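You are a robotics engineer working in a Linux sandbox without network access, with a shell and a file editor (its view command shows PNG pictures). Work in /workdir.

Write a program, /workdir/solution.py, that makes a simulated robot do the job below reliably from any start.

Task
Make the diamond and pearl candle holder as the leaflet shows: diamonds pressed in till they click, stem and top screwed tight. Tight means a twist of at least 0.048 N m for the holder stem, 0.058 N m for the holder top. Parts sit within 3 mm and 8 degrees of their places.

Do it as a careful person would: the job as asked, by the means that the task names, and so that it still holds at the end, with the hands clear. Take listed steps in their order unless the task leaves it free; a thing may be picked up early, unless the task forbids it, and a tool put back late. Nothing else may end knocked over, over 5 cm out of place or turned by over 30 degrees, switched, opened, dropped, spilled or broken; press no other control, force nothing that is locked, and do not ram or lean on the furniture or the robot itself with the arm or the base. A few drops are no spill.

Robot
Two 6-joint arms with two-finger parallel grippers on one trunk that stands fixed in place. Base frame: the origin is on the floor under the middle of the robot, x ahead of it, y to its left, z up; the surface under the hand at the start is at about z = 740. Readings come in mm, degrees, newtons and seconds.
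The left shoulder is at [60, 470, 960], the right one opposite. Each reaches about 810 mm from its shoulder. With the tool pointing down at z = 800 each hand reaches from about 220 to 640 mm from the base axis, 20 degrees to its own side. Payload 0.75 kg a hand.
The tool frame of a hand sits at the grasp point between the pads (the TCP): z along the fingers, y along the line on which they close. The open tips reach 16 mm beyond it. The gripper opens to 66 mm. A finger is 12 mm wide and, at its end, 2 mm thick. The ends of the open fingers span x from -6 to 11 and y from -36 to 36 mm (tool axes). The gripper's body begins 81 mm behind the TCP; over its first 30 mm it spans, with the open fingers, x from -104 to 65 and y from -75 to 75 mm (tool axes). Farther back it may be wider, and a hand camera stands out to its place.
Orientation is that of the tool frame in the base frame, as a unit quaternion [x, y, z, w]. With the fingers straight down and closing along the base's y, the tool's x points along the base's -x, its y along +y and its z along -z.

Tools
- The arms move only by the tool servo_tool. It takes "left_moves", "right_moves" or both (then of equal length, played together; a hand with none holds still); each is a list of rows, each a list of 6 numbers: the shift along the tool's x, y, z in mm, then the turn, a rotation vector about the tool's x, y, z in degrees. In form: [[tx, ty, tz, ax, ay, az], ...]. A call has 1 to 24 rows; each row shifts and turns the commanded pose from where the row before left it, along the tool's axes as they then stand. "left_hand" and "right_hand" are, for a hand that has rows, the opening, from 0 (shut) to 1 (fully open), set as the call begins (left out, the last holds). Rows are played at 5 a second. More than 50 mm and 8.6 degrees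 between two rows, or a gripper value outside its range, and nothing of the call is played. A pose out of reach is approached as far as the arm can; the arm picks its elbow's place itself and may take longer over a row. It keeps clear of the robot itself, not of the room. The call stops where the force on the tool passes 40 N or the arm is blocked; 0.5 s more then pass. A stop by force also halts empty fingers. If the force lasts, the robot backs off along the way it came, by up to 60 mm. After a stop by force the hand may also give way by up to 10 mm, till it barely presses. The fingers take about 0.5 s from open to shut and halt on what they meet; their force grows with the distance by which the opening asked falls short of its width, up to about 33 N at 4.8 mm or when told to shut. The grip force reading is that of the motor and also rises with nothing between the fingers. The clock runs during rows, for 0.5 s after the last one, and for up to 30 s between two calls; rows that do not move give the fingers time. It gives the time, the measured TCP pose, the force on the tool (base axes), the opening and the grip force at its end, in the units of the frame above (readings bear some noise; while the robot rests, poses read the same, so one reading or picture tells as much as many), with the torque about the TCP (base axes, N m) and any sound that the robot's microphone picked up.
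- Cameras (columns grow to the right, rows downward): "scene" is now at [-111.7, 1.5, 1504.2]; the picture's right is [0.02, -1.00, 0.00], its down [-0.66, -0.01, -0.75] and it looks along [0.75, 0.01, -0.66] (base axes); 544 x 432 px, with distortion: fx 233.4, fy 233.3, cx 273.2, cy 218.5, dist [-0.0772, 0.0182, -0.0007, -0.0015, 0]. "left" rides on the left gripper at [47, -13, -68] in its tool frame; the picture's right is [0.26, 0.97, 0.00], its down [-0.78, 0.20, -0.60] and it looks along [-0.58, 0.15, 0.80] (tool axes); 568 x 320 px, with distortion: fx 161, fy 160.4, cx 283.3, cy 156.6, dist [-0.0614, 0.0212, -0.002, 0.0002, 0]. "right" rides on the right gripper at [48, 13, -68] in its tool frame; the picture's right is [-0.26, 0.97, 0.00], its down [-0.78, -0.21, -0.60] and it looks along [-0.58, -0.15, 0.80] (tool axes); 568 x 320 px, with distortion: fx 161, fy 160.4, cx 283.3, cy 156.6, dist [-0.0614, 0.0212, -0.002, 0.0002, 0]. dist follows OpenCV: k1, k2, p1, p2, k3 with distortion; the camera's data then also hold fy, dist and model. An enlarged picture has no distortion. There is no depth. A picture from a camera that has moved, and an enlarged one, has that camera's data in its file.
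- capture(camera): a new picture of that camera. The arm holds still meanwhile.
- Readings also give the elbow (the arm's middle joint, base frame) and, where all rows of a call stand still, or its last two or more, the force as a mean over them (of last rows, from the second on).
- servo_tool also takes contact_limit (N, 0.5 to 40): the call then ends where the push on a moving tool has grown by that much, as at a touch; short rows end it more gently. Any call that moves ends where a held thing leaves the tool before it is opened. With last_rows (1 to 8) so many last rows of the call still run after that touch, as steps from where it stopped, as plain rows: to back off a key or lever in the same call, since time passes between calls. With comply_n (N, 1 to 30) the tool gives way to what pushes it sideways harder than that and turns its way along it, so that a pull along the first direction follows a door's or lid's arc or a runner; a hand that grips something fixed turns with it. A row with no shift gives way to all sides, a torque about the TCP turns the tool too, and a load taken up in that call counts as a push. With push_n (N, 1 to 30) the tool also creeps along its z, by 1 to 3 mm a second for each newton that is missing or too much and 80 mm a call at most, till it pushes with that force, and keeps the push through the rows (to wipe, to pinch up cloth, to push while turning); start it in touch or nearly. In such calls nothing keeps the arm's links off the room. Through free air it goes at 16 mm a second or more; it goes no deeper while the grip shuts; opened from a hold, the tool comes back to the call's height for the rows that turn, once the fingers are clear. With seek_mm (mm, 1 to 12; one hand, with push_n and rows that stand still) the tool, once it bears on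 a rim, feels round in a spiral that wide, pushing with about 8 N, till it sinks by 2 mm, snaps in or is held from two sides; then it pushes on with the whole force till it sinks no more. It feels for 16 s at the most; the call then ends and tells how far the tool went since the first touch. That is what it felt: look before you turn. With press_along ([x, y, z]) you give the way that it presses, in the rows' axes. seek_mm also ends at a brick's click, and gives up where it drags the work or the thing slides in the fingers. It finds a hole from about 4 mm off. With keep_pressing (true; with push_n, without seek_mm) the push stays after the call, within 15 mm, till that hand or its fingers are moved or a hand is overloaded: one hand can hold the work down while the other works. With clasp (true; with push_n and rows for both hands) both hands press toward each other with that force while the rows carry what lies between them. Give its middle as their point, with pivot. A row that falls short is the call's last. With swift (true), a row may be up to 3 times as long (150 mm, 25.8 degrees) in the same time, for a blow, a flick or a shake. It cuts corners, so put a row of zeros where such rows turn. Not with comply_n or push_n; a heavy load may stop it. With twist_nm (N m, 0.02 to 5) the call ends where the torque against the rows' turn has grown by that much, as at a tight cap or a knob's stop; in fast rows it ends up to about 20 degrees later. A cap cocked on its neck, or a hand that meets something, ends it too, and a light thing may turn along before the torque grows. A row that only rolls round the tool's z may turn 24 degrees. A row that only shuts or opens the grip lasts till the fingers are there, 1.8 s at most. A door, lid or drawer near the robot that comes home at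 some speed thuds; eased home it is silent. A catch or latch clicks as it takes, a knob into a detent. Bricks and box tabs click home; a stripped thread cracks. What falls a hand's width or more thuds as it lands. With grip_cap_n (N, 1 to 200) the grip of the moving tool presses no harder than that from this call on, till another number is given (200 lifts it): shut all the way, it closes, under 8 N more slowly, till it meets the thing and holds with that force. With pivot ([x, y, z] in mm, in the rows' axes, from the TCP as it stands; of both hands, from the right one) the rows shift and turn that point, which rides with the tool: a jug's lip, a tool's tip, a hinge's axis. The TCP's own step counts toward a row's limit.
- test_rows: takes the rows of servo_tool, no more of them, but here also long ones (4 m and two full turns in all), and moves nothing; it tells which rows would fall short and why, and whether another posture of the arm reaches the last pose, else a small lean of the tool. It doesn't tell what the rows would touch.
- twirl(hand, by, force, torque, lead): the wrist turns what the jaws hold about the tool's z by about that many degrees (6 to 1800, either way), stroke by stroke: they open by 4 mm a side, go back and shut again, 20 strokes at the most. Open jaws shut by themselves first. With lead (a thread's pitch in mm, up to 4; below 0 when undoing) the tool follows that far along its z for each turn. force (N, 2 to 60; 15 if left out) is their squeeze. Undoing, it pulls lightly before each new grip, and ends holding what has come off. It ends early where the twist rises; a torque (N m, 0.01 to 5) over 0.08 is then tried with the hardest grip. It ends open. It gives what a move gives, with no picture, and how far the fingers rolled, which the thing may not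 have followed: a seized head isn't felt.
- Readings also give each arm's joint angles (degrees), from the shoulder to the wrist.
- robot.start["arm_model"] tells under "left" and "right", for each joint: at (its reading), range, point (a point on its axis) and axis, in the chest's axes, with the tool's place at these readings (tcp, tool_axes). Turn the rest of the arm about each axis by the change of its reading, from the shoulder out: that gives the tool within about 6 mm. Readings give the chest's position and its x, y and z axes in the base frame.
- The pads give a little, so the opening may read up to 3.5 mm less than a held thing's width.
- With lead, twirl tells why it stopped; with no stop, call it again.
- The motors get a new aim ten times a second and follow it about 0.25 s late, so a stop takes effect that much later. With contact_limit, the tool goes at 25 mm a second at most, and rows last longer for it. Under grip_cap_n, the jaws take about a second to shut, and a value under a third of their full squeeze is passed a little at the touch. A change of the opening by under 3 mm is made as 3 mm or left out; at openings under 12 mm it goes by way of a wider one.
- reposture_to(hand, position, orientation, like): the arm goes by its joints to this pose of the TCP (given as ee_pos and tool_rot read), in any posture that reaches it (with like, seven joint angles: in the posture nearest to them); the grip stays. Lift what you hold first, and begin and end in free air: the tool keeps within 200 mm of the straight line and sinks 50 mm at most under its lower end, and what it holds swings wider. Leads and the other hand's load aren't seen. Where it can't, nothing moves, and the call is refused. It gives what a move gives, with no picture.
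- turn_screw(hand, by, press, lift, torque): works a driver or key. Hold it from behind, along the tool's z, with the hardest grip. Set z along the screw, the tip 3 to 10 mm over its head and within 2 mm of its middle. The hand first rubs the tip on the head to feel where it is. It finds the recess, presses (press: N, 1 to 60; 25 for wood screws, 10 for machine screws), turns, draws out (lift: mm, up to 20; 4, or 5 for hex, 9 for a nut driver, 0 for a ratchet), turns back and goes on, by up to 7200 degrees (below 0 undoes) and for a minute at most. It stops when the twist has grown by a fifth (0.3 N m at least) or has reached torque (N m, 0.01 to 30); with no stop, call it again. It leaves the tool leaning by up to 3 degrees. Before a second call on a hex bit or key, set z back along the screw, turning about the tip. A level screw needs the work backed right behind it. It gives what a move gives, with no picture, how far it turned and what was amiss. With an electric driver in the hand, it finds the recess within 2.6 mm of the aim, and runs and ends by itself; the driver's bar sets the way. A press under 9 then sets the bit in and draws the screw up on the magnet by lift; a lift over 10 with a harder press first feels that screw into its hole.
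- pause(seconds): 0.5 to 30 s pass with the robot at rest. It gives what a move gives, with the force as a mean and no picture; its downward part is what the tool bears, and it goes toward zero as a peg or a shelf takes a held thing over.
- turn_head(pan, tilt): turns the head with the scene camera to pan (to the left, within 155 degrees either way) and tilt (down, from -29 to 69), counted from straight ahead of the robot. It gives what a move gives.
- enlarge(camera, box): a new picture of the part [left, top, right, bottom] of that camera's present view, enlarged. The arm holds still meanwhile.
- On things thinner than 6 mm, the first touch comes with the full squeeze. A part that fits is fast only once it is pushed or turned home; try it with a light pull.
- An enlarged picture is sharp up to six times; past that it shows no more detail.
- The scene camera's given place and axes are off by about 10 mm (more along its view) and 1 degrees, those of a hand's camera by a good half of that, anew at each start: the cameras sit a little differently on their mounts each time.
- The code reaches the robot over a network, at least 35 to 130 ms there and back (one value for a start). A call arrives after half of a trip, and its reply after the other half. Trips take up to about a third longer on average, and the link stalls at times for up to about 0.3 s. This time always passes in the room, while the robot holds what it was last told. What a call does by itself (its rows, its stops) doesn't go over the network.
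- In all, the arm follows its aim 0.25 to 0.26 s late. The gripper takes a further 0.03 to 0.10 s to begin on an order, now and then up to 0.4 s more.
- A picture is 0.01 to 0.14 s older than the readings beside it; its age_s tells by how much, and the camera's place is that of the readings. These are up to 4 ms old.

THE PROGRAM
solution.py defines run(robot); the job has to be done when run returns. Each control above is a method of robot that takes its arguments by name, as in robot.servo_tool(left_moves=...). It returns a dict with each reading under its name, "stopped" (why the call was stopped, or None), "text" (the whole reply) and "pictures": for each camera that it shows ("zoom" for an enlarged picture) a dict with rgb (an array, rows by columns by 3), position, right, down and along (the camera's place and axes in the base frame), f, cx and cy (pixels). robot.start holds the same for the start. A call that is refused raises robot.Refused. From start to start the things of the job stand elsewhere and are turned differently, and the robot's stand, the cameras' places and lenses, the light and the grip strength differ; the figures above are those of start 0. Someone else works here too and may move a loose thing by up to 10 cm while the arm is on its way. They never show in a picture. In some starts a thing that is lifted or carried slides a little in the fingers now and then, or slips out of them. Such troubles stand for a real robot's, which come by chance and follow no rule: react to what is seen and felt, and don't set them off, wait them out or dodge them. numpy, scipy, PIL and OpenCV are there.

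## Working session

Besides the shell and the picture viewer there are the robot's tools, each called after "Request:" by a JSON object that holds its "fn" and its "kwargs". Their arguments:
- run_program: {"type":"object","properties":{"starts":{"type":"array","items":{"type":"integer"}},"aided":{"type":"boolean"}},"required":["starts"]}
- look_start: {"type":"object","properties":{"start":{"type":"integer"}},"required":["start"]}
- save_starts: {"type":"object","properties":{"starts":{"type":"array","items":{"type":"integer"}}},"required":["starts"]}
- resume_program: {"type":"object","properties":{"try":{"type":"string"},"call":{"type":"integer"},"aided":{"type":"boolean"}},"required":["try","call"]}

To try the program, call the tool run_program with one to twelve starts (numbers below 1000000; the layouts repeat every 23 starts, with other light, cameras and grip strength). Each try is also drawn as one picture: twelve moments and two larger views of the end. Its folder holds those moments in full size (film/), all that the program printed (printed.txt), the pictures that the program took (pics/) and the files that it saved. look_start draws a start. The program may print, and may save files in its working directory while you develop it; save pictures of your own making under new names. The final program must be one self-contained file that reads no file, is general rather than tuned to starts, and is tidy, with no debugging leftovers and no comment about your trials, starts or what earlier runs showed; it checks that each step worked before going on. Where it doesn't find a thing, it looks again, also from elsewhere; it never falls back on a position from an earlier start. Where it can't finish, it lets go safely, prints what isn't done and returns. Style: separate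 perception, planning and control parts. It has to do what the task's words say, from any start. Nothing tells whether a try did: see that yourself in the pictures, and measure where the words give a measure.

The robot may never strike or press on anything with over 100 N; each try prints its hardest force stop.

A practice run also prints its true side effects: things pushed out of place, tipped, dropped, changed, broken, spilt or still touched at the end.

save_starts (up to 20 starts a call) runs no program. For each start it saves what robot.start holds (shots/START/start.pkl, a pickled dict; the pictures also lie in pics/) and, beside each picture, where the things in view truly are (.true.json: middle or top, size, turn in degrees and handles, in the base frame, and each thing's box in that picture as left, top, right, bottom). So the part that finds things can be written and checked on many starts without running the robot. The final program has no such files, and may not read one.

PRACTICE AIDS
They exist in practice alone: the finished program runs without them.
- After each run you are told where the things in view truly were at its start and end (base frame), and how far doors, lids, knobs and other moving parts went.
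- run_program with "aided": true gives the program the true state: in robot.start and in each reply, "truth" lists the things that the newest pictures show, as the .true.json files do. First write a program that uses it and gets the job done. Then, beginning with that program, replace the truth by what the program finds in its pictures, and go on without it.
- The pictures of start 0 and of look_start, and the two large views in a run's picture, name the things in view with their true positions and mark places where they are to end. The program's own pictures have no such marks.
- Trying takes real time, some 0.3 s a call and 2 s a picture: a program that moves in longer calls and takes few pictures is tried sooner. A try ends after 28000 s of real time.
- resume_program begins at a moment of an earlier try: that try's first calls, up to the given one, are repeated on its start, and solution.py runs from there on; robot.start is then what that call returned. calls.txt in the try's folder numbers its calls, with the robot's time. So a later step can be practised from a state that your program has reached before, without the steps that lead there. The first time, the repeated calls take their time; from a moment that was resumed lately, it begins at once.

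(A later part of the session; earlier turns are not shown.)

```bash
cd /workdir; ls; ls src dev | head -150; wc -l src/*; md5sum solution.py dev/final_046.py
```

```text
__pycache__
dev
pics
runs
shots
solution.py
src
start0
dev:
build.sh
cal.py
cam.py
cases.py
data.py
devlib.py
devrun.py
e1.py
e10.py
e11.py
e12.py
e13.py
e14.py
e15.py
e16.py
e17.py
e18.py
e19.py
e2.py
e20.py
e21.py
e22.py
e23.py
e24.py
e25.py
e3.py
e4.py
e5.py
e6.py
e7.py
e8.py
e9.py
ev.py
ex.py
f.sh
final.py
final_046.py
fit2.py
fit3.py
fit4.py
fit5.py
fitcal.py
jlog.py
kin.py
lib.py
mk.sh
plot.py
servo.py
src_029
src_034
src_036
src_037
src_039
src_041
src_043
sub.py
t1.py
t10.py
t11.py
t12.py
t13.py
t14.py
t15.py
t16.py
t17.py
t18.py
t19.py
t2.py
t20.py
t21.py
t22.py
t23.py
t25.py
t26.py
t27.py
t28.py
t29.py
t3.py
t30.py
t31.py
t32.py
t33.py
t34.py
t35.py
t36.py
t37.py
t38.py
t39.py
t4.py
t40.py
t41.py
t42.py
t43.py
t44.py
t45.py
t46.py
t47.py
t48.py
t49.py
t5.py
t50.py
t51.py
t52.py
t53.py
t54.py
t55.py
t56.py
t57.py
t58.py
t59.py
t6.py
t60.py
t61.py
t62.py
t63.py
t7.py
t8.py
t9.py
tile.py
track.py
x36.py
x38.py
x39.py
x40.py
x41.py
xb.sh
xlib.py
yb.sh

src:
00_head.py
10_geometry.py
15_hand.py
20_vision.py
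22_parts.py
25_calibration.py
30_survey.py
35_closeups.py
40_routes.py
45_grasps.py
50_arm.py
60_rig.py
70_handling.py
90_job.py
    16 src/00_head.py
   224 src/10_geometry.py
    55 src/15_hand.py
   406 src/20_vision.py
   264 src/22_parts.py
   170 src/25_calibration.py
   188 src/30_survey.py
   181 src/35_closeups.py
   141 src/40_routes.py
   337 src/45_grasps.py
   204 src/50_arm.py
   206 src/60_rig.py
   320 src/70_handling.py
   177 src/90_job.py
  2889 total
3427de3eda22d8984b2da4890708f630  solution.py
3427de3eda22d8984b2da4890708f630  dev/final_046.py
```

```bash
cd /workdir; cat src/35_closeups.py; cat src/45_grasps.py
```

```text
# ======================================================================================
# Perception: exact poses, from the hands' cameras
# ======================================================================================

SURE = 0.4  # share of an outline that has to lie on edges for a part to count as seen
CLEAR = 0.6  # with that share there is no need to look for a better fit


def edge_maps(views, point, cell):
    return [EdgeMap(view, min(1 / (cell * view.scale(point)), 1.0)) for view in views]


def grid(span, step):
    return np.arange(-round(span / step), round(span / step) + 1) * step


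def directions(step):
    """Unit vectors all round, about that many degrees apart."""
    return [heading(azimuth, tilt) for tilt in np.arange(0, 180.1, step)
            for azimuth in np.linspace(0, 360, 1 + int(360 * heading(0, tilt)[0] / step), False)]


def spins(kind):
    """Turns about its own axis after which a part looks different."""
    return [pose(rotation(Z * spin)) for spin in ((0, 9, 18, 27) if kind is DIAMOND else (0,))]


def blocked(eye, points, solids):
    """Which points some solids hide."""
    length = np.linalg.norm(eye - points, axis=1)
    rays, hidden = (eye - points) / length[:, None], np.zeros(len(points), bool)
    for solid in solids:
        size = math.hypot(solid.half[0], solid.half[2]) + solid.padding + 1
        offset = solid.T[:3, 3] - points
        along = (offset * rays).sum(1)
        near = np.nonzero((offset**2).sum(1) - along**2 < size**2)[0]
        steps = np.clip(along[near, None] + grid(size, 2.5), 0.5, length[near, None])
        samples = points[near, None] + rays[near, None] * steps[..., None]
        hidden[near] |= (solid.distance(samples.reshape(-1, 3)).reshape(steps.shape) < 1.0).any(1)
    return hidden


@dataclass
class Group:
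    """The shape of some parts that are joined, as far as they and other parts leave it in sight."""

    parts: list
    others: list
    quiet: float = 0.0

    def contour(self, view, T):
        eye, pieces = transform(inverse(T), view.eye), []
        for part in self.parts:
            contour = part.kind.shape.contour(view, T @ part.T)
            contour.points = transform(part.T, contour.points)
            screens = [solid for other in self.parts + self.others if other is not part for solid in other.solids()]
            pieces.append(contour.where(~blocked(eye, contour.points, screens)))
        return Contour(*map(np.concatenate, zip(*[vars(piece).values() for piece in pieces])))


def edge_evidence(view, points, tangents):
    """For points of a curve, how much speaks for a sharp edge along it; below zero where there is none."""
    pixels, scale = view.project(points), view.scale(points[0, 0])
    along = unit(view.project(points + 0.1 * tangents) - pixels)
    normals = np.dstack([along[..., 1], -along[..., 0]])
    inner, *on, outer = (edge_strength(view, pixels + normals * scale * offset, normals, 0)
                         for offset in (-0.9, *grid(0.4, 0.2), 0.9))
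    return saturate(np.maximum(np.max(on, 0) - np.minimum(inner, outer), 0)) - 0.27


def bored(views, centre, expected=None):
    """The pose of a pearl with that centre that best explains the rims of its hole and the flats in its outline."""
    axes, rim = np.array([axis for axis in directions(3) if axis[2] > -0.03]), WHITE_PEARL.shape.rims[0]
    first = unit(np.cross(axes, (1, 0.3, 0.1)))[:, None]
    second, ring = np.cross(axes[:, None], first), circle(1, 0, 30)[..., None]
    outward, onward = ring[:, 0] * first + ring[:, 1] * second, ring[:, 0] * second - ring[:, 1] * first
    scores = np.zeros(len(axes)) if expected is None else -9 * np.arccos(np.minimum(np.abs(axes @ expected), 1))
    for view in views:
        toward = unit(view.eye - centre)
        limb = circle(11.95, 1.2, 62) @ turn_onto(Z, toward).T
        cut_off = np.abs(axes @ limb.T) > rim.height
        scores -= cut_off @ edge_evidence(view, centre + limb[None], unit(np.cross(toward, limb)))[0]
        for face in (1, -1):
            points = centre + face * rim.height * axes[:, None] + rim.radius * outward
            sight = unit(view.eye - points)
            facing, front = (sight * unit(points - centre)).sum(2), face * (sight * axes[:, None]).sum(2) > 0
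            well_inside, on_outline = front & (facing > 0.25), front == (facing < 0)
            scores += (edge_evidence(view, points, onward) * (well_inside | on_outline)).sum(1)
    return axis_pose(centre, axes[scores.argmax()])


def measure_part(views, part, scene, span=21.0):
    """The fit of a part that is only roughly placed, from views in different directions."""
    kind, cell = part.kind, float(np.clip(part.kind.radius / 30, 0.55, 1.0))
    shifts = box(grid(span, cell * 1.3), grid(span, cell * 1.3), grid(18, 1.0))
    places = part.position + shifts
    solids = [stand.solid(T) for stand, T in scene.stands.items()]
    solids += [solid for other in scene.holder() for solid in other.solids() if kind.ball]
    room = np.min([places[:, 2] - TABLE] + [solid.distance(places) for solid in solids], axis=0)
    shifts = shifts[room >= min(min(map(kind.height, kind.rests)), 10, room.max()) - 4]
    poses = [pose(R, part.position) for R in kind.orientations(max(4.2, kind.radius / 7))]
    matches = [T for _, _, T in match_shape(edge_maps(views, part.position, cell), kind.shape, poses, shifts)]
    by_tilt = {round(T[2, 2], 2): T for T in reversed(matches)}
    starts, turning = [*by_tilt.values(), *matches[1:3]], 10.0
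    holes = transform(scene.stands[DIAMOND_STAND], STAND_HOLES)
    if kind in (DIAMOND, STEM) and np.linalg.norm((holes - matches[0][:3, 3])[:, :2], axis=1).min() < 4:
        starts, turning = [by_tilt[1.0]], 0.3
    doubt, reaches = (turning, turning, 10, 3, 3, 3), np.array([3, 2, 1.3, 1]) * cell
    fit = best(fit_shape(views, kind.shape, T @ spin, doubt, reaches) for T in starts for spin in spins(kind))
    for _ in range(2 * (kind in PEARLS)):
        fit = fit_shape(views, kind.shape, bored(views, fit.T[:3, 3]), (3, 3, 3, 1, 1, 1), reaches[1:])
    return fit


def recognise(views, part):
    """The kind of a part that has been fitted; the small round ones may be taken for each other."""
    if part.kind is DIAMOND:
        ball = Shape(WHITE_PEARL.shape.solids)
        pearl = fit_shape(views, ball, pose(position=part.position), LOOSE, (2, 1.3, 0.8, 0.55))
        trace("  as pearl", round(pearl.support, 2))
        if pearl.support < 0.75:
            return DIAMOND
    elif not part.kind.ball:
        return part.kind
    red, green, _ = np.median(views[0].rgb[silhouette(views[0], part.outline(-3))], axis=0)
    return PINK_PEARL if red > 1.28 * green else WHITE_PEARL


def confirm_part(view, part, others=(), spread=(1.5, 1.5, 0.5)):
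    """The fit of a part that is expected at a certain pose, give or take so many millimetres."""
    shape = Group([Part(part.kind, np.eye(4))], [other.moved(inverse(part.T)) for other in others])
    shifts = box(*[grid(2.5 * along, 0.6) for along in spread])
    T = match_shape(edge_maps([view], part.position, 0.6), shape, [part.T], shifts)[0][2]
    doubt = (1, 1, 8, *spread)
    return best(fit_shape([view], shape, T @ spin, doubt, (1.5, 1, 0.7), prior=part.T @ spin)
                for spin in spins(part.kind))


def measure_held(view, held):
    """The fit, in the tool's frame, of a part between the fingers, which may have slid or swung there."""
    kind, pads, R = held.kind, pose(position=(PAD_MIDDLE, 0, 9)), view.hand[:3, :3]
    expected = view.hand @ held.T
    edges = edge_maps([view], expected[:3, 3], 0.6)

    def swung(angles):
        return [view.hand @ pads @ pose(rotation(Y * angle)) @ inverse(pads) @ held.T for angle in angles]

    def fitted(T, slide=2.5, reaches=(2, 1.3, 0.9, 0.6, 0.5), prior=None):
        sideways, doubt = 8.0 if kind.ball else 2.0, np.zeros((6, 6))
        doubt[:3, :3] = R @ np.diag([sideways, 6.0, sideways]) ** 2 @ R.T + 64 * np.outer(T[:3, 2], T[:3, 2])
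        doubt[3:, 3:] = R @ np.diag([slide, 0.6 if kind.ball else 1.0, slide]) ** 2 @ R.T
        prior = T if prior is None else prior
        return best(fit_shape([view], kind.shape, T @ spin, doubt, reaches, prior=prior @ spin) for spin in spins(kind))

    shifts = np.vstack([unit([1, 0, 0.55]) * slide + Y * side for slide in grid(8, 0.5) for side in grid(1, 0.5)])
    matches = match_shape(edges, kind.shape, swung(grid(18, 3)), shifts @ R.T)
    start = max(matches, key=lambda m: m[0] - 0.005 * abs(m[0]) * angle_between(m[2][:3, 2], expected[:3, 2]))[2]
    fit = best([fitted(start), fitted(expected)])
    if fit.support < CLEAR and kind not in PEARLS:
        anyhow = [axis_pose(fit.T[:3, 3], axis) for axis in directions(13)] if kind.ball else swung(grid(90, 4))
        others = [fitted(match[2]) for match in match_shape(edges, kind.shape, anyhow, shifts @ R.T)[:5]]
        fit = best([fit] + [other for other in others if other.merit > fit.merit + 15])
    if kind in PEARLS:
        fit = fitted(bored([view], fit.T[:3, 3], expected[:3, 2]), 1.0, (0.9, 0.6, 0.5))
    unslid = pose(fit.T[:3, :3], expected[:3, 3])  # one picture tells little about depth, and most parts stay put
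    steady = best(fitted(T, 0.6, prior=unslid) for T in (unslid, fit.T))
    fit = fit if fit.merit > steady.merit + 15 else steady
    return replace(fit, T=inverse(view.hand) @ fit.T)


def measure_holder(view, T, fittings, others=(), span=8.0, turn=3.0):
    """The fit of the foot with all that is mounted on it; it may have moved and turned by up to so much."""
    parts = [Part(SET_DIAMOND, part.T) if part.kind is DIAMOND else part for part in fittings]
    shape = Group([Part(FOOT, np.eye(4))] + parts, [other.moved(inverse(T)) for other in others])
    levels, doubt = ((0,), (0.01, 0.01, 3, 3, 3, 0.8)) if view.hand is None else ((-3, 0, 3), (0.3, 0.3, 3, 3, 3, 1.5))
    poses = [flattened(T) @ pose(rotation(Z * angle), Z * level) for angle in grid(turn, 3) for level in levels]
    shifts = box(grid(span, 0.8), grid(span, 0.8), (0,))
    starts = [match[2] for match in match_shape(edge_maps([view], T[:3, 3], 0.8), shape, poses, shifts)[:3]]
    return best(fit_shape([view], shape, start, doubt, (3, 2, 1.4, 1, 0.7, 0.7)) for start in starts + [flattened(T)])


# ======================================================================================
# Planning: how to take a part, and how to put it down or in
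# ======================================================================================

SITE = np.array([335.0, 0.0, TABLE])  # where both hands can work on the holder from straight above
HOVER = 14.0  # how far over the holder a part waits while the holder is measured
STRADDLE = 13.0  # an opening with which the fingers' ends sit on either side of a diamond's crown
STROKE = 310.0  # degrees that the wrist turns a screwed part at a time


def stroke_cost(arm, T, back, gap, solids):
    """What speaks against a tool pose that is reached in a straight line from `back`."""
    q, before = (posture(arm.kinematics, end, BARELY) for end in (T, shifted(T, back)))
    if q is None or before is None or np.abs(q - before).max() > 45:
        return math.inf
    spheres = hand_spheres(arm.side, round(gap))
    room = math.inf
    for share in (0, 0.15, 0.4, 1):
        room = min(room, clearance(spheres, shifted(T, back * share), solids))
        if room < -0.5:
            return math.inf
    margin = arm.kinematics.margin(q)
    excess = [arm.kinematics.stretch(T) - 545, 32 - q[4], 60 - 4 * q[4], 20 - margin, 60 - 12 * margin]
    return 6 * max(3 - room, 0) ** 2 + 0.4 * np.maximum(excess, 0).sum() + 0.03 * effort(q, arm.read_joints)


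def carrying_poses(held, position, tilt):
    """Tool poses, all round, that have a held part at some place with its axis tilted by that much."""
    axis = heading(0, tilt)
    R = turn_onto(held.axis, axis)
    if tilt > 0:
        R = max((rotation(axis * roll) @ R for roll in range(0, 360, 3)), key=lambda R: -R[2, 2])
    turned = [rotation(Z * azimuth) @ R for azimuth in range(0, 360, 10)]
    return [pose(R, position - R @ held.position) for R in turned]


def release_gap(kind, gap=0.0):
    return min(max(kind.width + (8 if kind.ball else 11), gap + 6), OPENING)


def mountable(held, spare=4.0):
    """Whether a part lies in the fingers so that it can be mounted as it is."""
    return angle_between(held.axis, -Z) <= held.kind.slant + spare and abs(held.axis[1]) < 0.3


def plan_mount(arm, held, seats, scene):
    """The cost, and the seat and tool pose, of the best way to bring a held part to one of some seats."""
    options = []
    for seat in seats:
        nearness = 0.15 * (700 - np.linalg.norm(scene.place(seat) - arm.kinematics.shoulder))
        options += [(nearness, (seat, T)) for T in carrying_poses(held, scene.place(seat) + Z * seat.proud, 0)]
    solids, gap = scene.solids(), release_gap(held.kind)
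    return cheapest(options, lambda way: stroke_cost(arm, way[1], Z * (way[0].entry + HOVER), gap, solids))


def upright_over(tool, held, position):
    """The nearest tool pose that has a held part upright at some place."""
    R = turn_onto(tool[:3, :3] @ held.axis, Z) @ tool[:3, :3]
    return pose(R, position - R @ held.position)


def plan_showing(arm, T, scene):
    """A posture, like the tool pose T and near it, in which the camera sees the held part against bare table."""
    held, solids = arm.held, scene.solids()
    sight = unit(T[:3, :3] @ (held.position - arm.calibration.mount(arm.side)[:3, 3]))
    upward = turn_onto(sight, heading(azimuth_of(sight), max(angle_between(sight, Z), 135)))
    R, sight = upward @ T[:3, :3], upward @ sight
    spots = box(range(240, 600, 20), arm.sign * np.arange(-140, 520, 20), (TABLE + 5,))
    lack = np.maximum(1.8 * held.kind.radius + 25 - scene.room(spots), 0)
    spheres, options = arm.spheres(arm.gap), []
    for height in held.kind.radius + np.array([30, 65, 110]):
        for place, cost in zip(spots + sight * height / sight[2] - R @ held.position, 8 * lack + 0.5 * height):
            options.append((cost + 0.3 * np.linalg.norm(place - T[:3, 3]), pose(R, place)))

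    def extra(shown):
        free = posture(arm.kinematics, shown, 3.0) is not None and clearance(spheres, shown, solids) > 15
        return 0.0 if free else math.inf

    shown = cheapest(options, extra)[1]
    return None if shown is None else posture(arm.kinematics, shown, 3.0)


def plan_sighting(arm, T, scene, avoid):
    """A short straight shift from the tool pose T, unlike those in `avoid`, that brings the foot into full view."""
    marks = transform(scene.foot.T, np.vstack([circle(50, 6, 24), circle(RING, 18, 12)]))
    spheres, solids = arm.spheres(arm.gap), scene.solids()
    room = min(clearance(spheres, T, solids), 8) - 1

    def extra(shift):
        view = arm.outlook(shifted(T, shift))
        screens = arm.held.moved(view.hand).solids() if arm.held else []
        seen = view.contains(view.project(marks)) & ~view.covered(marks) & ~blocked(view.eye, marks, screens)
        free = not shift.any() or posture(arm.kinematics, view.hand, BARELY) is not None and all(
            clearance(spheres, shifted(T, shift * share), solids) > room for share in (0.15, 0.3, 0.6, 1))
        return 400 * max(0.55 - seen.mean(), 0) if free else math.inf

    shifts = [shift for shift in box(grid(80, 20), grid(80, 20), (0, 30, 60))
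              if all(math.dist(shift, other) > 35 for other in avoid)]
    return cheapest([(0.6 * np.linalg.norm(shift), shift) for shift in shifts], extra)[1]


def plan_press(arm, point, solids):
    """The cost and tool pose of the best way to set the nearly shut fingers' ends about a point."""
    options = [(tilt, pose(R, point - R @ FINGERTIPS)) for tilt in (0, 10) for R in tool_orientations((tilt,), 20)]
    return cheapest(options, lambda T: stroke_cost(arm, shifted(T, Z * 4), Z * 18, STRADDLE, solids), 10)


def wound_back(arm, position, local):
    """The upright tool pose, its wrist wound back for a stroke, that has a point of the tool at some place."""
    q = arm.kinematics.solve(pose(DOWNWARD, position - DOWNWARD @ local))
    R = DOWNWARD @ rotation(Z * (0 if q is None else -STROKE / 2 - q[5] * arm.kinematics.signs[5]))
    return pose(R, position - R @ local)


def between_diamonds(arm, scene, seat):
    """The tool pose that holds the stem's collar with each finger's back to a diamond, where there is most room."""
    local, place = THREADS[STEM].tightening, scene.place(seat)
    R = wound_back(arm, place, local)[:3, :3]
    R = R @ rotation(Z * ((azimuth_of(R[:, 1]) - azimuth_of(scene.foot.T[:3, 0])) % 60))
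    return pose(R, place - R @ local)


def free_spots(arm, scene, without=()):
    """Some free places on the table at which a hand can lean every way."""
    spots = box(range(300, 490, 30), arm.sign * np.arange(110, 530, 30), (TABLE + 10,))
    room = scene.room(spots, without)
    reach = np.linalg.norm((spots - arm.kinematics.shoulder)[:, :2], axis=1)
    crowded = np.maximum(170 - np.linalg.norm(spots - scene.foot.position, axis=1), 0)
    cost = 3 * np.maximum(75 - room, 0) + np.abs(reach - 410) + crowded + 1000 * (room < 40)
    return [spots[k] * [1, 1, 0] + Z * TABLE for k in np.argsort(cost)[:3]]


def plan_set_down(arm, held, rest, spots, solids):
    """The cost and tool pose of the best way to leave a held part on the table in one of its rests."""
    kind, options = held.kind, []
    for miss in (0, 8, -8, 16) if kind.ball else (0, 6):
        tilt = abs(rest + miss)
        for rank, spot in enumerate(spots):
            poses = carrying_poses(held, spot + Z * (kind.height(tilt) + 0.8), tilt)
            lean = angle_between(poses[0][:3, 2], -Z)
            if clearance(hand_spheres(arm.side, round(release_gap(kind))), poses[0], []) > 0.5:
                options += [(1.5 * abs(miss) + 6 * rank + max(lean - 30, 0), T) for T in poses]

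    def extra(T):
        cost = stroke_cost(arm, T, Z * 35, release_gap(kind), solids)
        if rest and cost < math.inf:
            part = held.moved(T)
            across = unit(np.cross(Z, part.axis))
            z = rotation(across * 40) @ -Z
            again = pose(np.c_[np.cross(-across, z), -across, z], part.position - 10 * z)
            cost += min(stroke_cost(arm, again, Z * 35, kind.width + 10, solids), 60)
        return cost

    return cheapest(options, extra, 20)


def plan_rest(arm, held, spots, solids):
    """The cost and tool pose of the set-down that leaves a held part nearest to upright."""
    for rank, rest in enumerate(held.kind.rests):
        cost, T = plan_set_down(arm, held, rest, spots, solids)
        if T is not None:
            return 150 * (rank + 1) + cost / 2, T
    return math.inf, None


def plan_release(arm, spots, solids):
    """A tool pose in which the held part, however it lies in the fingers, is as near the table as it gets."""
    gap, options = release_gap(arm.held.kind, arm.gap), []
    spheres = np.vstack([hand_spheres(arm.side, round(gap)) + [0, 0, 0, 1], arm.held.spheres()])
    for R in tool_orientations((0, 15, 30), 30):
        height = TABLE + 0.8 - clearance(spheres, pose(R, Z * TABLE), [])
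        for rank, spot in enumerate(spots):
            T = pose(R, (*(spot - R @ arm.held.position)[:2], height))
            options.append((6 * rank + 5 * (arm.held.moved(T).lowest() - TABLE), T))
    return cheapest(options, lambda T: stroke_cost(arm, T, Z * 35, gap, solids), 20)[1]


def upright_in_hand(held):
    """The same part, with its axis turned toward the wrist if either end will do."""
    flip = held.kind.two_ended and held.axis[2] > 0
    return Part(held.kind, held.T @ pose(rotation(X * 180))) if flip else held


@dataclass
class Grasp:
    tool: np.ndarray
    back: np.ndarray  # from there to where the approach begins
    held: Part  # in the tool's frame
    gap: float


def leaning(y, pitches):
    """Pairs of a pitch and a tool orientation that closes along y, pitched about y from the most upright one."""
    down = unit(y * y[2] - Z)
    for pitch in pitches:
        for z in [rotation(y * way * pitch) @ down for way in (1, -1)] if pitch else [down]:
            yield pitch, np.c_[np.cross(y, z), y, z]


def grasp_options(part):
    """Pairs of a cost and a grasp: the fingers close square to the axis, or on a ball in any direction."""
    kind = part.kind
    level = unit(np.cross(Z, part.axis) + 1e-9 * X)
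    closings = [(0, rotation(part.axis * turn) @ level) for turn in range(0, 360, 10)]
    if kind.ball:
        closings += [(40, y) for y in map(heading, range(0, 360, 15)) if abs(y @ part.axis) > 0.25]
    top = part.outline()[:, 2].max()
    for oblique, y in closings:
        for pitch, R in leaning(y, (0, 8, 15, 20, 25, 30, 35, 39, 42, 45, 48, 51) if abs(y[2]) < 0.45 else ()):
            for rank, (height, depth) in enumerate(kind.grips):
                T = pose(R, transform(part.T, Z * height) - R @ [PAD_MIDDLE, 0, depth])
                back = unit(Z - y * y[2]) * max(top - T[2, 3] + TIP + 10, 30)
                cost = oblique + 40 * abs(y[2]) + 0.1 * pitch + 0.7 * max(pitch - 30, 0) + 5 * rank
                held = upright_in_hand(part.moved(inverse(T)))
                for narrow, margin in enumerate((14, 8)):
                    yield cost + 8 * narrow, Grasp(T, back, held, min(kind.width + margin, OPENING))


def plan_grasp(arm, part, scene):
    """The cost of the best grasp, counting what has to follow it, and that grasp."""
    kind, others, own = part.kind, scene.solids([part]), part.solids()
    spots, known = free_spots(arm, scene, [part])[:1], {}

    def sequel(held):
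        cost = plan_mount(arm, held, scene.free_seats(kind)[:2], scene)[0] if mountable(held, 0) else math.inf
        return cost / 4 if cost < math.inf else plan_rest(arm, held, spots, others)[0]

    def least(held):
        """What follows costs at least this. A diamond's peg is in sight where it points toward the camera."""
        slant = angle_between(held.axis, -Z)
        if slant <= kind.slant:
            return 0.0, 0.6 * angle_between(held.axis, -heading(0, 20) if kind is DIAMOND else -Z)
        return 150.0 * (1 + sum(slant > rest + 66 for rest in kind.rests)), 0.0

    def extra(grasp):
        cost = stroke_cost(arm, grasp.tool, grasp.back, grasp.gap, others + own)
        if cost == math.inf or clearance(hand_spheres(arm.side, round(kind.width + 2)), grasp.tool, own) < -1.5:
            return math.inf
        key = tuple(np.rint(np.r_[grasp.held.axis * 25, grasp.held.position]))
        if key not in known:
            known[key] = sequel(grasp.held)
        return cost + max(known[key] - least(grasp.held)[0], 0) + 80 * scene.misses_like(grasp.tool)

    return cheapest([(cost + sum(least(grasp.held)), grasp) for cost, grasp in grasp_options(part)], extra, 15)


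def plan_any_grasp(arm, part, scene):
    """The cost of the roomiest grasp on a part that is hemmed in or far off, and that grasp."""
    kind, solids, options = part.kind, scene.solids([part], padding=0.0), []
    outward, outline = azimuth_of(part.position - arm.kinematics.shoulder), part.outline() - part.position
    grips = {(height * (not kind.ball), depth) for height, _ in kind.grips for depth in (9, 12.5)}
    leans = [turn_onto(Z, heading(outward + turn, 180 - tilt))
             for tilt in range(0, 60, 4) for turn in (range(-70, 71, 10) if tilt else (0,))]
    for R in [lean @ rotation(Z * spin) for lean in leans for spin in range(0, 360, 15)]:
        across, oblique = outline @ R[:, 1], abs(part.axis @ R[:, 1]) * (not kind.ball)
        gap = np.ptp(across) + 6
        for height, depth in grips if gap <= OPENING and oblique < 0.25 else ():
            middle = [PAD_MIDDLE, height * part.axis @ R[:, 1] - (across.max() + across.min()) / 2, depth]
            T = pose(R, transform(part.T, Z * height) - R @ middle)
            if posture(arm.kinematics, T, BARELY) is not None:
                room = clearance(hand_spheres(arm.side, round(gap)), T, solids)
                cost = 20 * max(4 - room, 0) + 4 * (gap - kind.width) + depth + 80 * scene.misses_like(T)
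                held, backs = upright_in_hand(part.moved(inverse(T))), np.array([Z, -R[:, 2]]) * (kind.radius + 20)
                options += [(cost, Grasp(T, back, held, gap)) for back in backs if room > -0.5]
    return cheapest(options, lambda grasp: stroke_cost(arm, grasp.tool, grasp.back, grasp.gap, solids), 15)


def settled(held):
    """How a part lies once the fingers have shut on it: between them, and square to them."""
    pads = np.array([PAD_MIDDLE, 0, 9])
    grip = held.position + held.axis * ((pads - held.position) @ held.axis) * (not held.kind.ball)
    turn = turn_onto(held.axis, unit(held.axis * [1, 0, 1])) if abs(held.axis[1]) < 0.25 else np.eye(3)
    return held.moved(pose(turn, grip * [1, 0, 1] - turn @ grip))


def remoteness(points, shoulder):
    """How far places on the table are from the farther of the two shoulders."""
    return np.hypot(points[..., 0] - shoulder[0], np.abs(points[..., 1]) + abs(shoulder[1]))


def workable(points, shoulder):
    return (remoteness(points, shoulder) < 578) & (points[..., 0] > 285)


def plan_slide(arm, scene):
    """Places of the foot, a few millimetres apart, along the freest way over the table to the work site."""
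    start, shoulder = scene.foot.position, arm.kinematics.shoulder
    sites = SITE + box(range(-30, 16, 15), range(-30, 31, 10), (0,))
    sites = sites[remoteness(sites, shoulder) < 570]
    far = np.maximum(remoteness(sites, shoulder) - 548, 0)
    crowded = np.maximum(FOOT.radius + 25 - scene.room(sites + Z * 5, [scene.foot]), 0)
    site = sites[np.argmin(2 * crowded + far + 0.2 * np.linalg.norm(sites - SITE, axis=1))]
    across, steps = unit(np.cross(Z, site - start)), np.linspace(0, 1, 16)[:, None]
    corners = [start + (site - start) * share + across * side for share in (0.2, 0.5, 0.8) for side in grid(120, 10)]
    routes = np.array([np.vstack([start + (c - start) * steps, c + (site - c) * steps[1:]]) for c in corners])
    cost = 0.02 * np.linalg.norm(np.diff(routes, axis=1), axis=2).sum(1)
    reach = np.linalg.norm(routes - shoulder, axis=2)
    cost += 20 * (reach.max(1) - reach[:, [0, -1]].max(1))
    for solid in scene.solids([scene.foot]):
        room = solid.distance(routes.reshape(-1, 3) + Z * 5).reshape(reach.shape) - FOOT.radius
        cost += (1 if solid.round else 20) * np.maximum(np.minimum(room[:, 0], 6) - room.min(1), 0)
    corner = corners[np.argmin(cost)]
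    legs = (start, corner), (corner, site)
    return np.vstack([np.linspace(a, b, math.ceil(math.dist(a, b) / 8) + 1)[1:] for a, b in legs])


def sliding_poses(arm, T, start, places):
    """The tool poses that take the foot to some places, turning it as the arm's waist turns."""
    shoulder = arm.kinematics.shoulder
    turns = [rotation(Z * (azimuth_of(place - shoulder) - azimuth_of(start - shoulder))) for place in places]
    return [pose(R, place - R @ start) @ T for R, place in zip(turns, places)]


def plan_tow(arm, places, scene):
    """The best grasp on a socket, or on the diamond in it, by which to slide the foot through some places."""
    foot, options, others, solids = scene.foot, [], scene.solids([scene.foot]), scene.solids()
    for seat in DIAMOND_SEATS:
        kind, lift, depth = (DIAMOND, 0.8, 9) if seat in scene.mounted else (FOOT, -12, 12.5)
        handle = scene.place(seat) + Z * lift
        behind = (foot.position - handle) @ unit(places[-1] - foot.position)
        for y in map(heading, range(0, 360, 10)):
            for pitch, R in leaning(y, (0, 15, 25, 35, 42, 48)):
                T = pose(R, handle - R @ [PAD_MIDDLE, 0, depth])
                held = Part(kind, inverse(T) @ pose(position=handle))
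                options.append((0.3 * behind + 0.3 * pitch, Grasp(T, Z * 35, held, kind.width + 9)))

    def extra(grasp):
        cost = stroke_cost(arm, grasp.tool, grasp.back, grasp.gap, solids)
        for T in sliding_poses(arm, grasp.tool, foot.position, places[::-4]) if cost < math.inf else ():
            if posture(arm.kinematics, T, BARELY) is None:
                return math.inf
            cost += 2 * max(3 - clearance(hand_spheres(arm.side, round(grasp.gap)), T, others), 0)
        return cost

    return cheapest(options, extra, 10)
```

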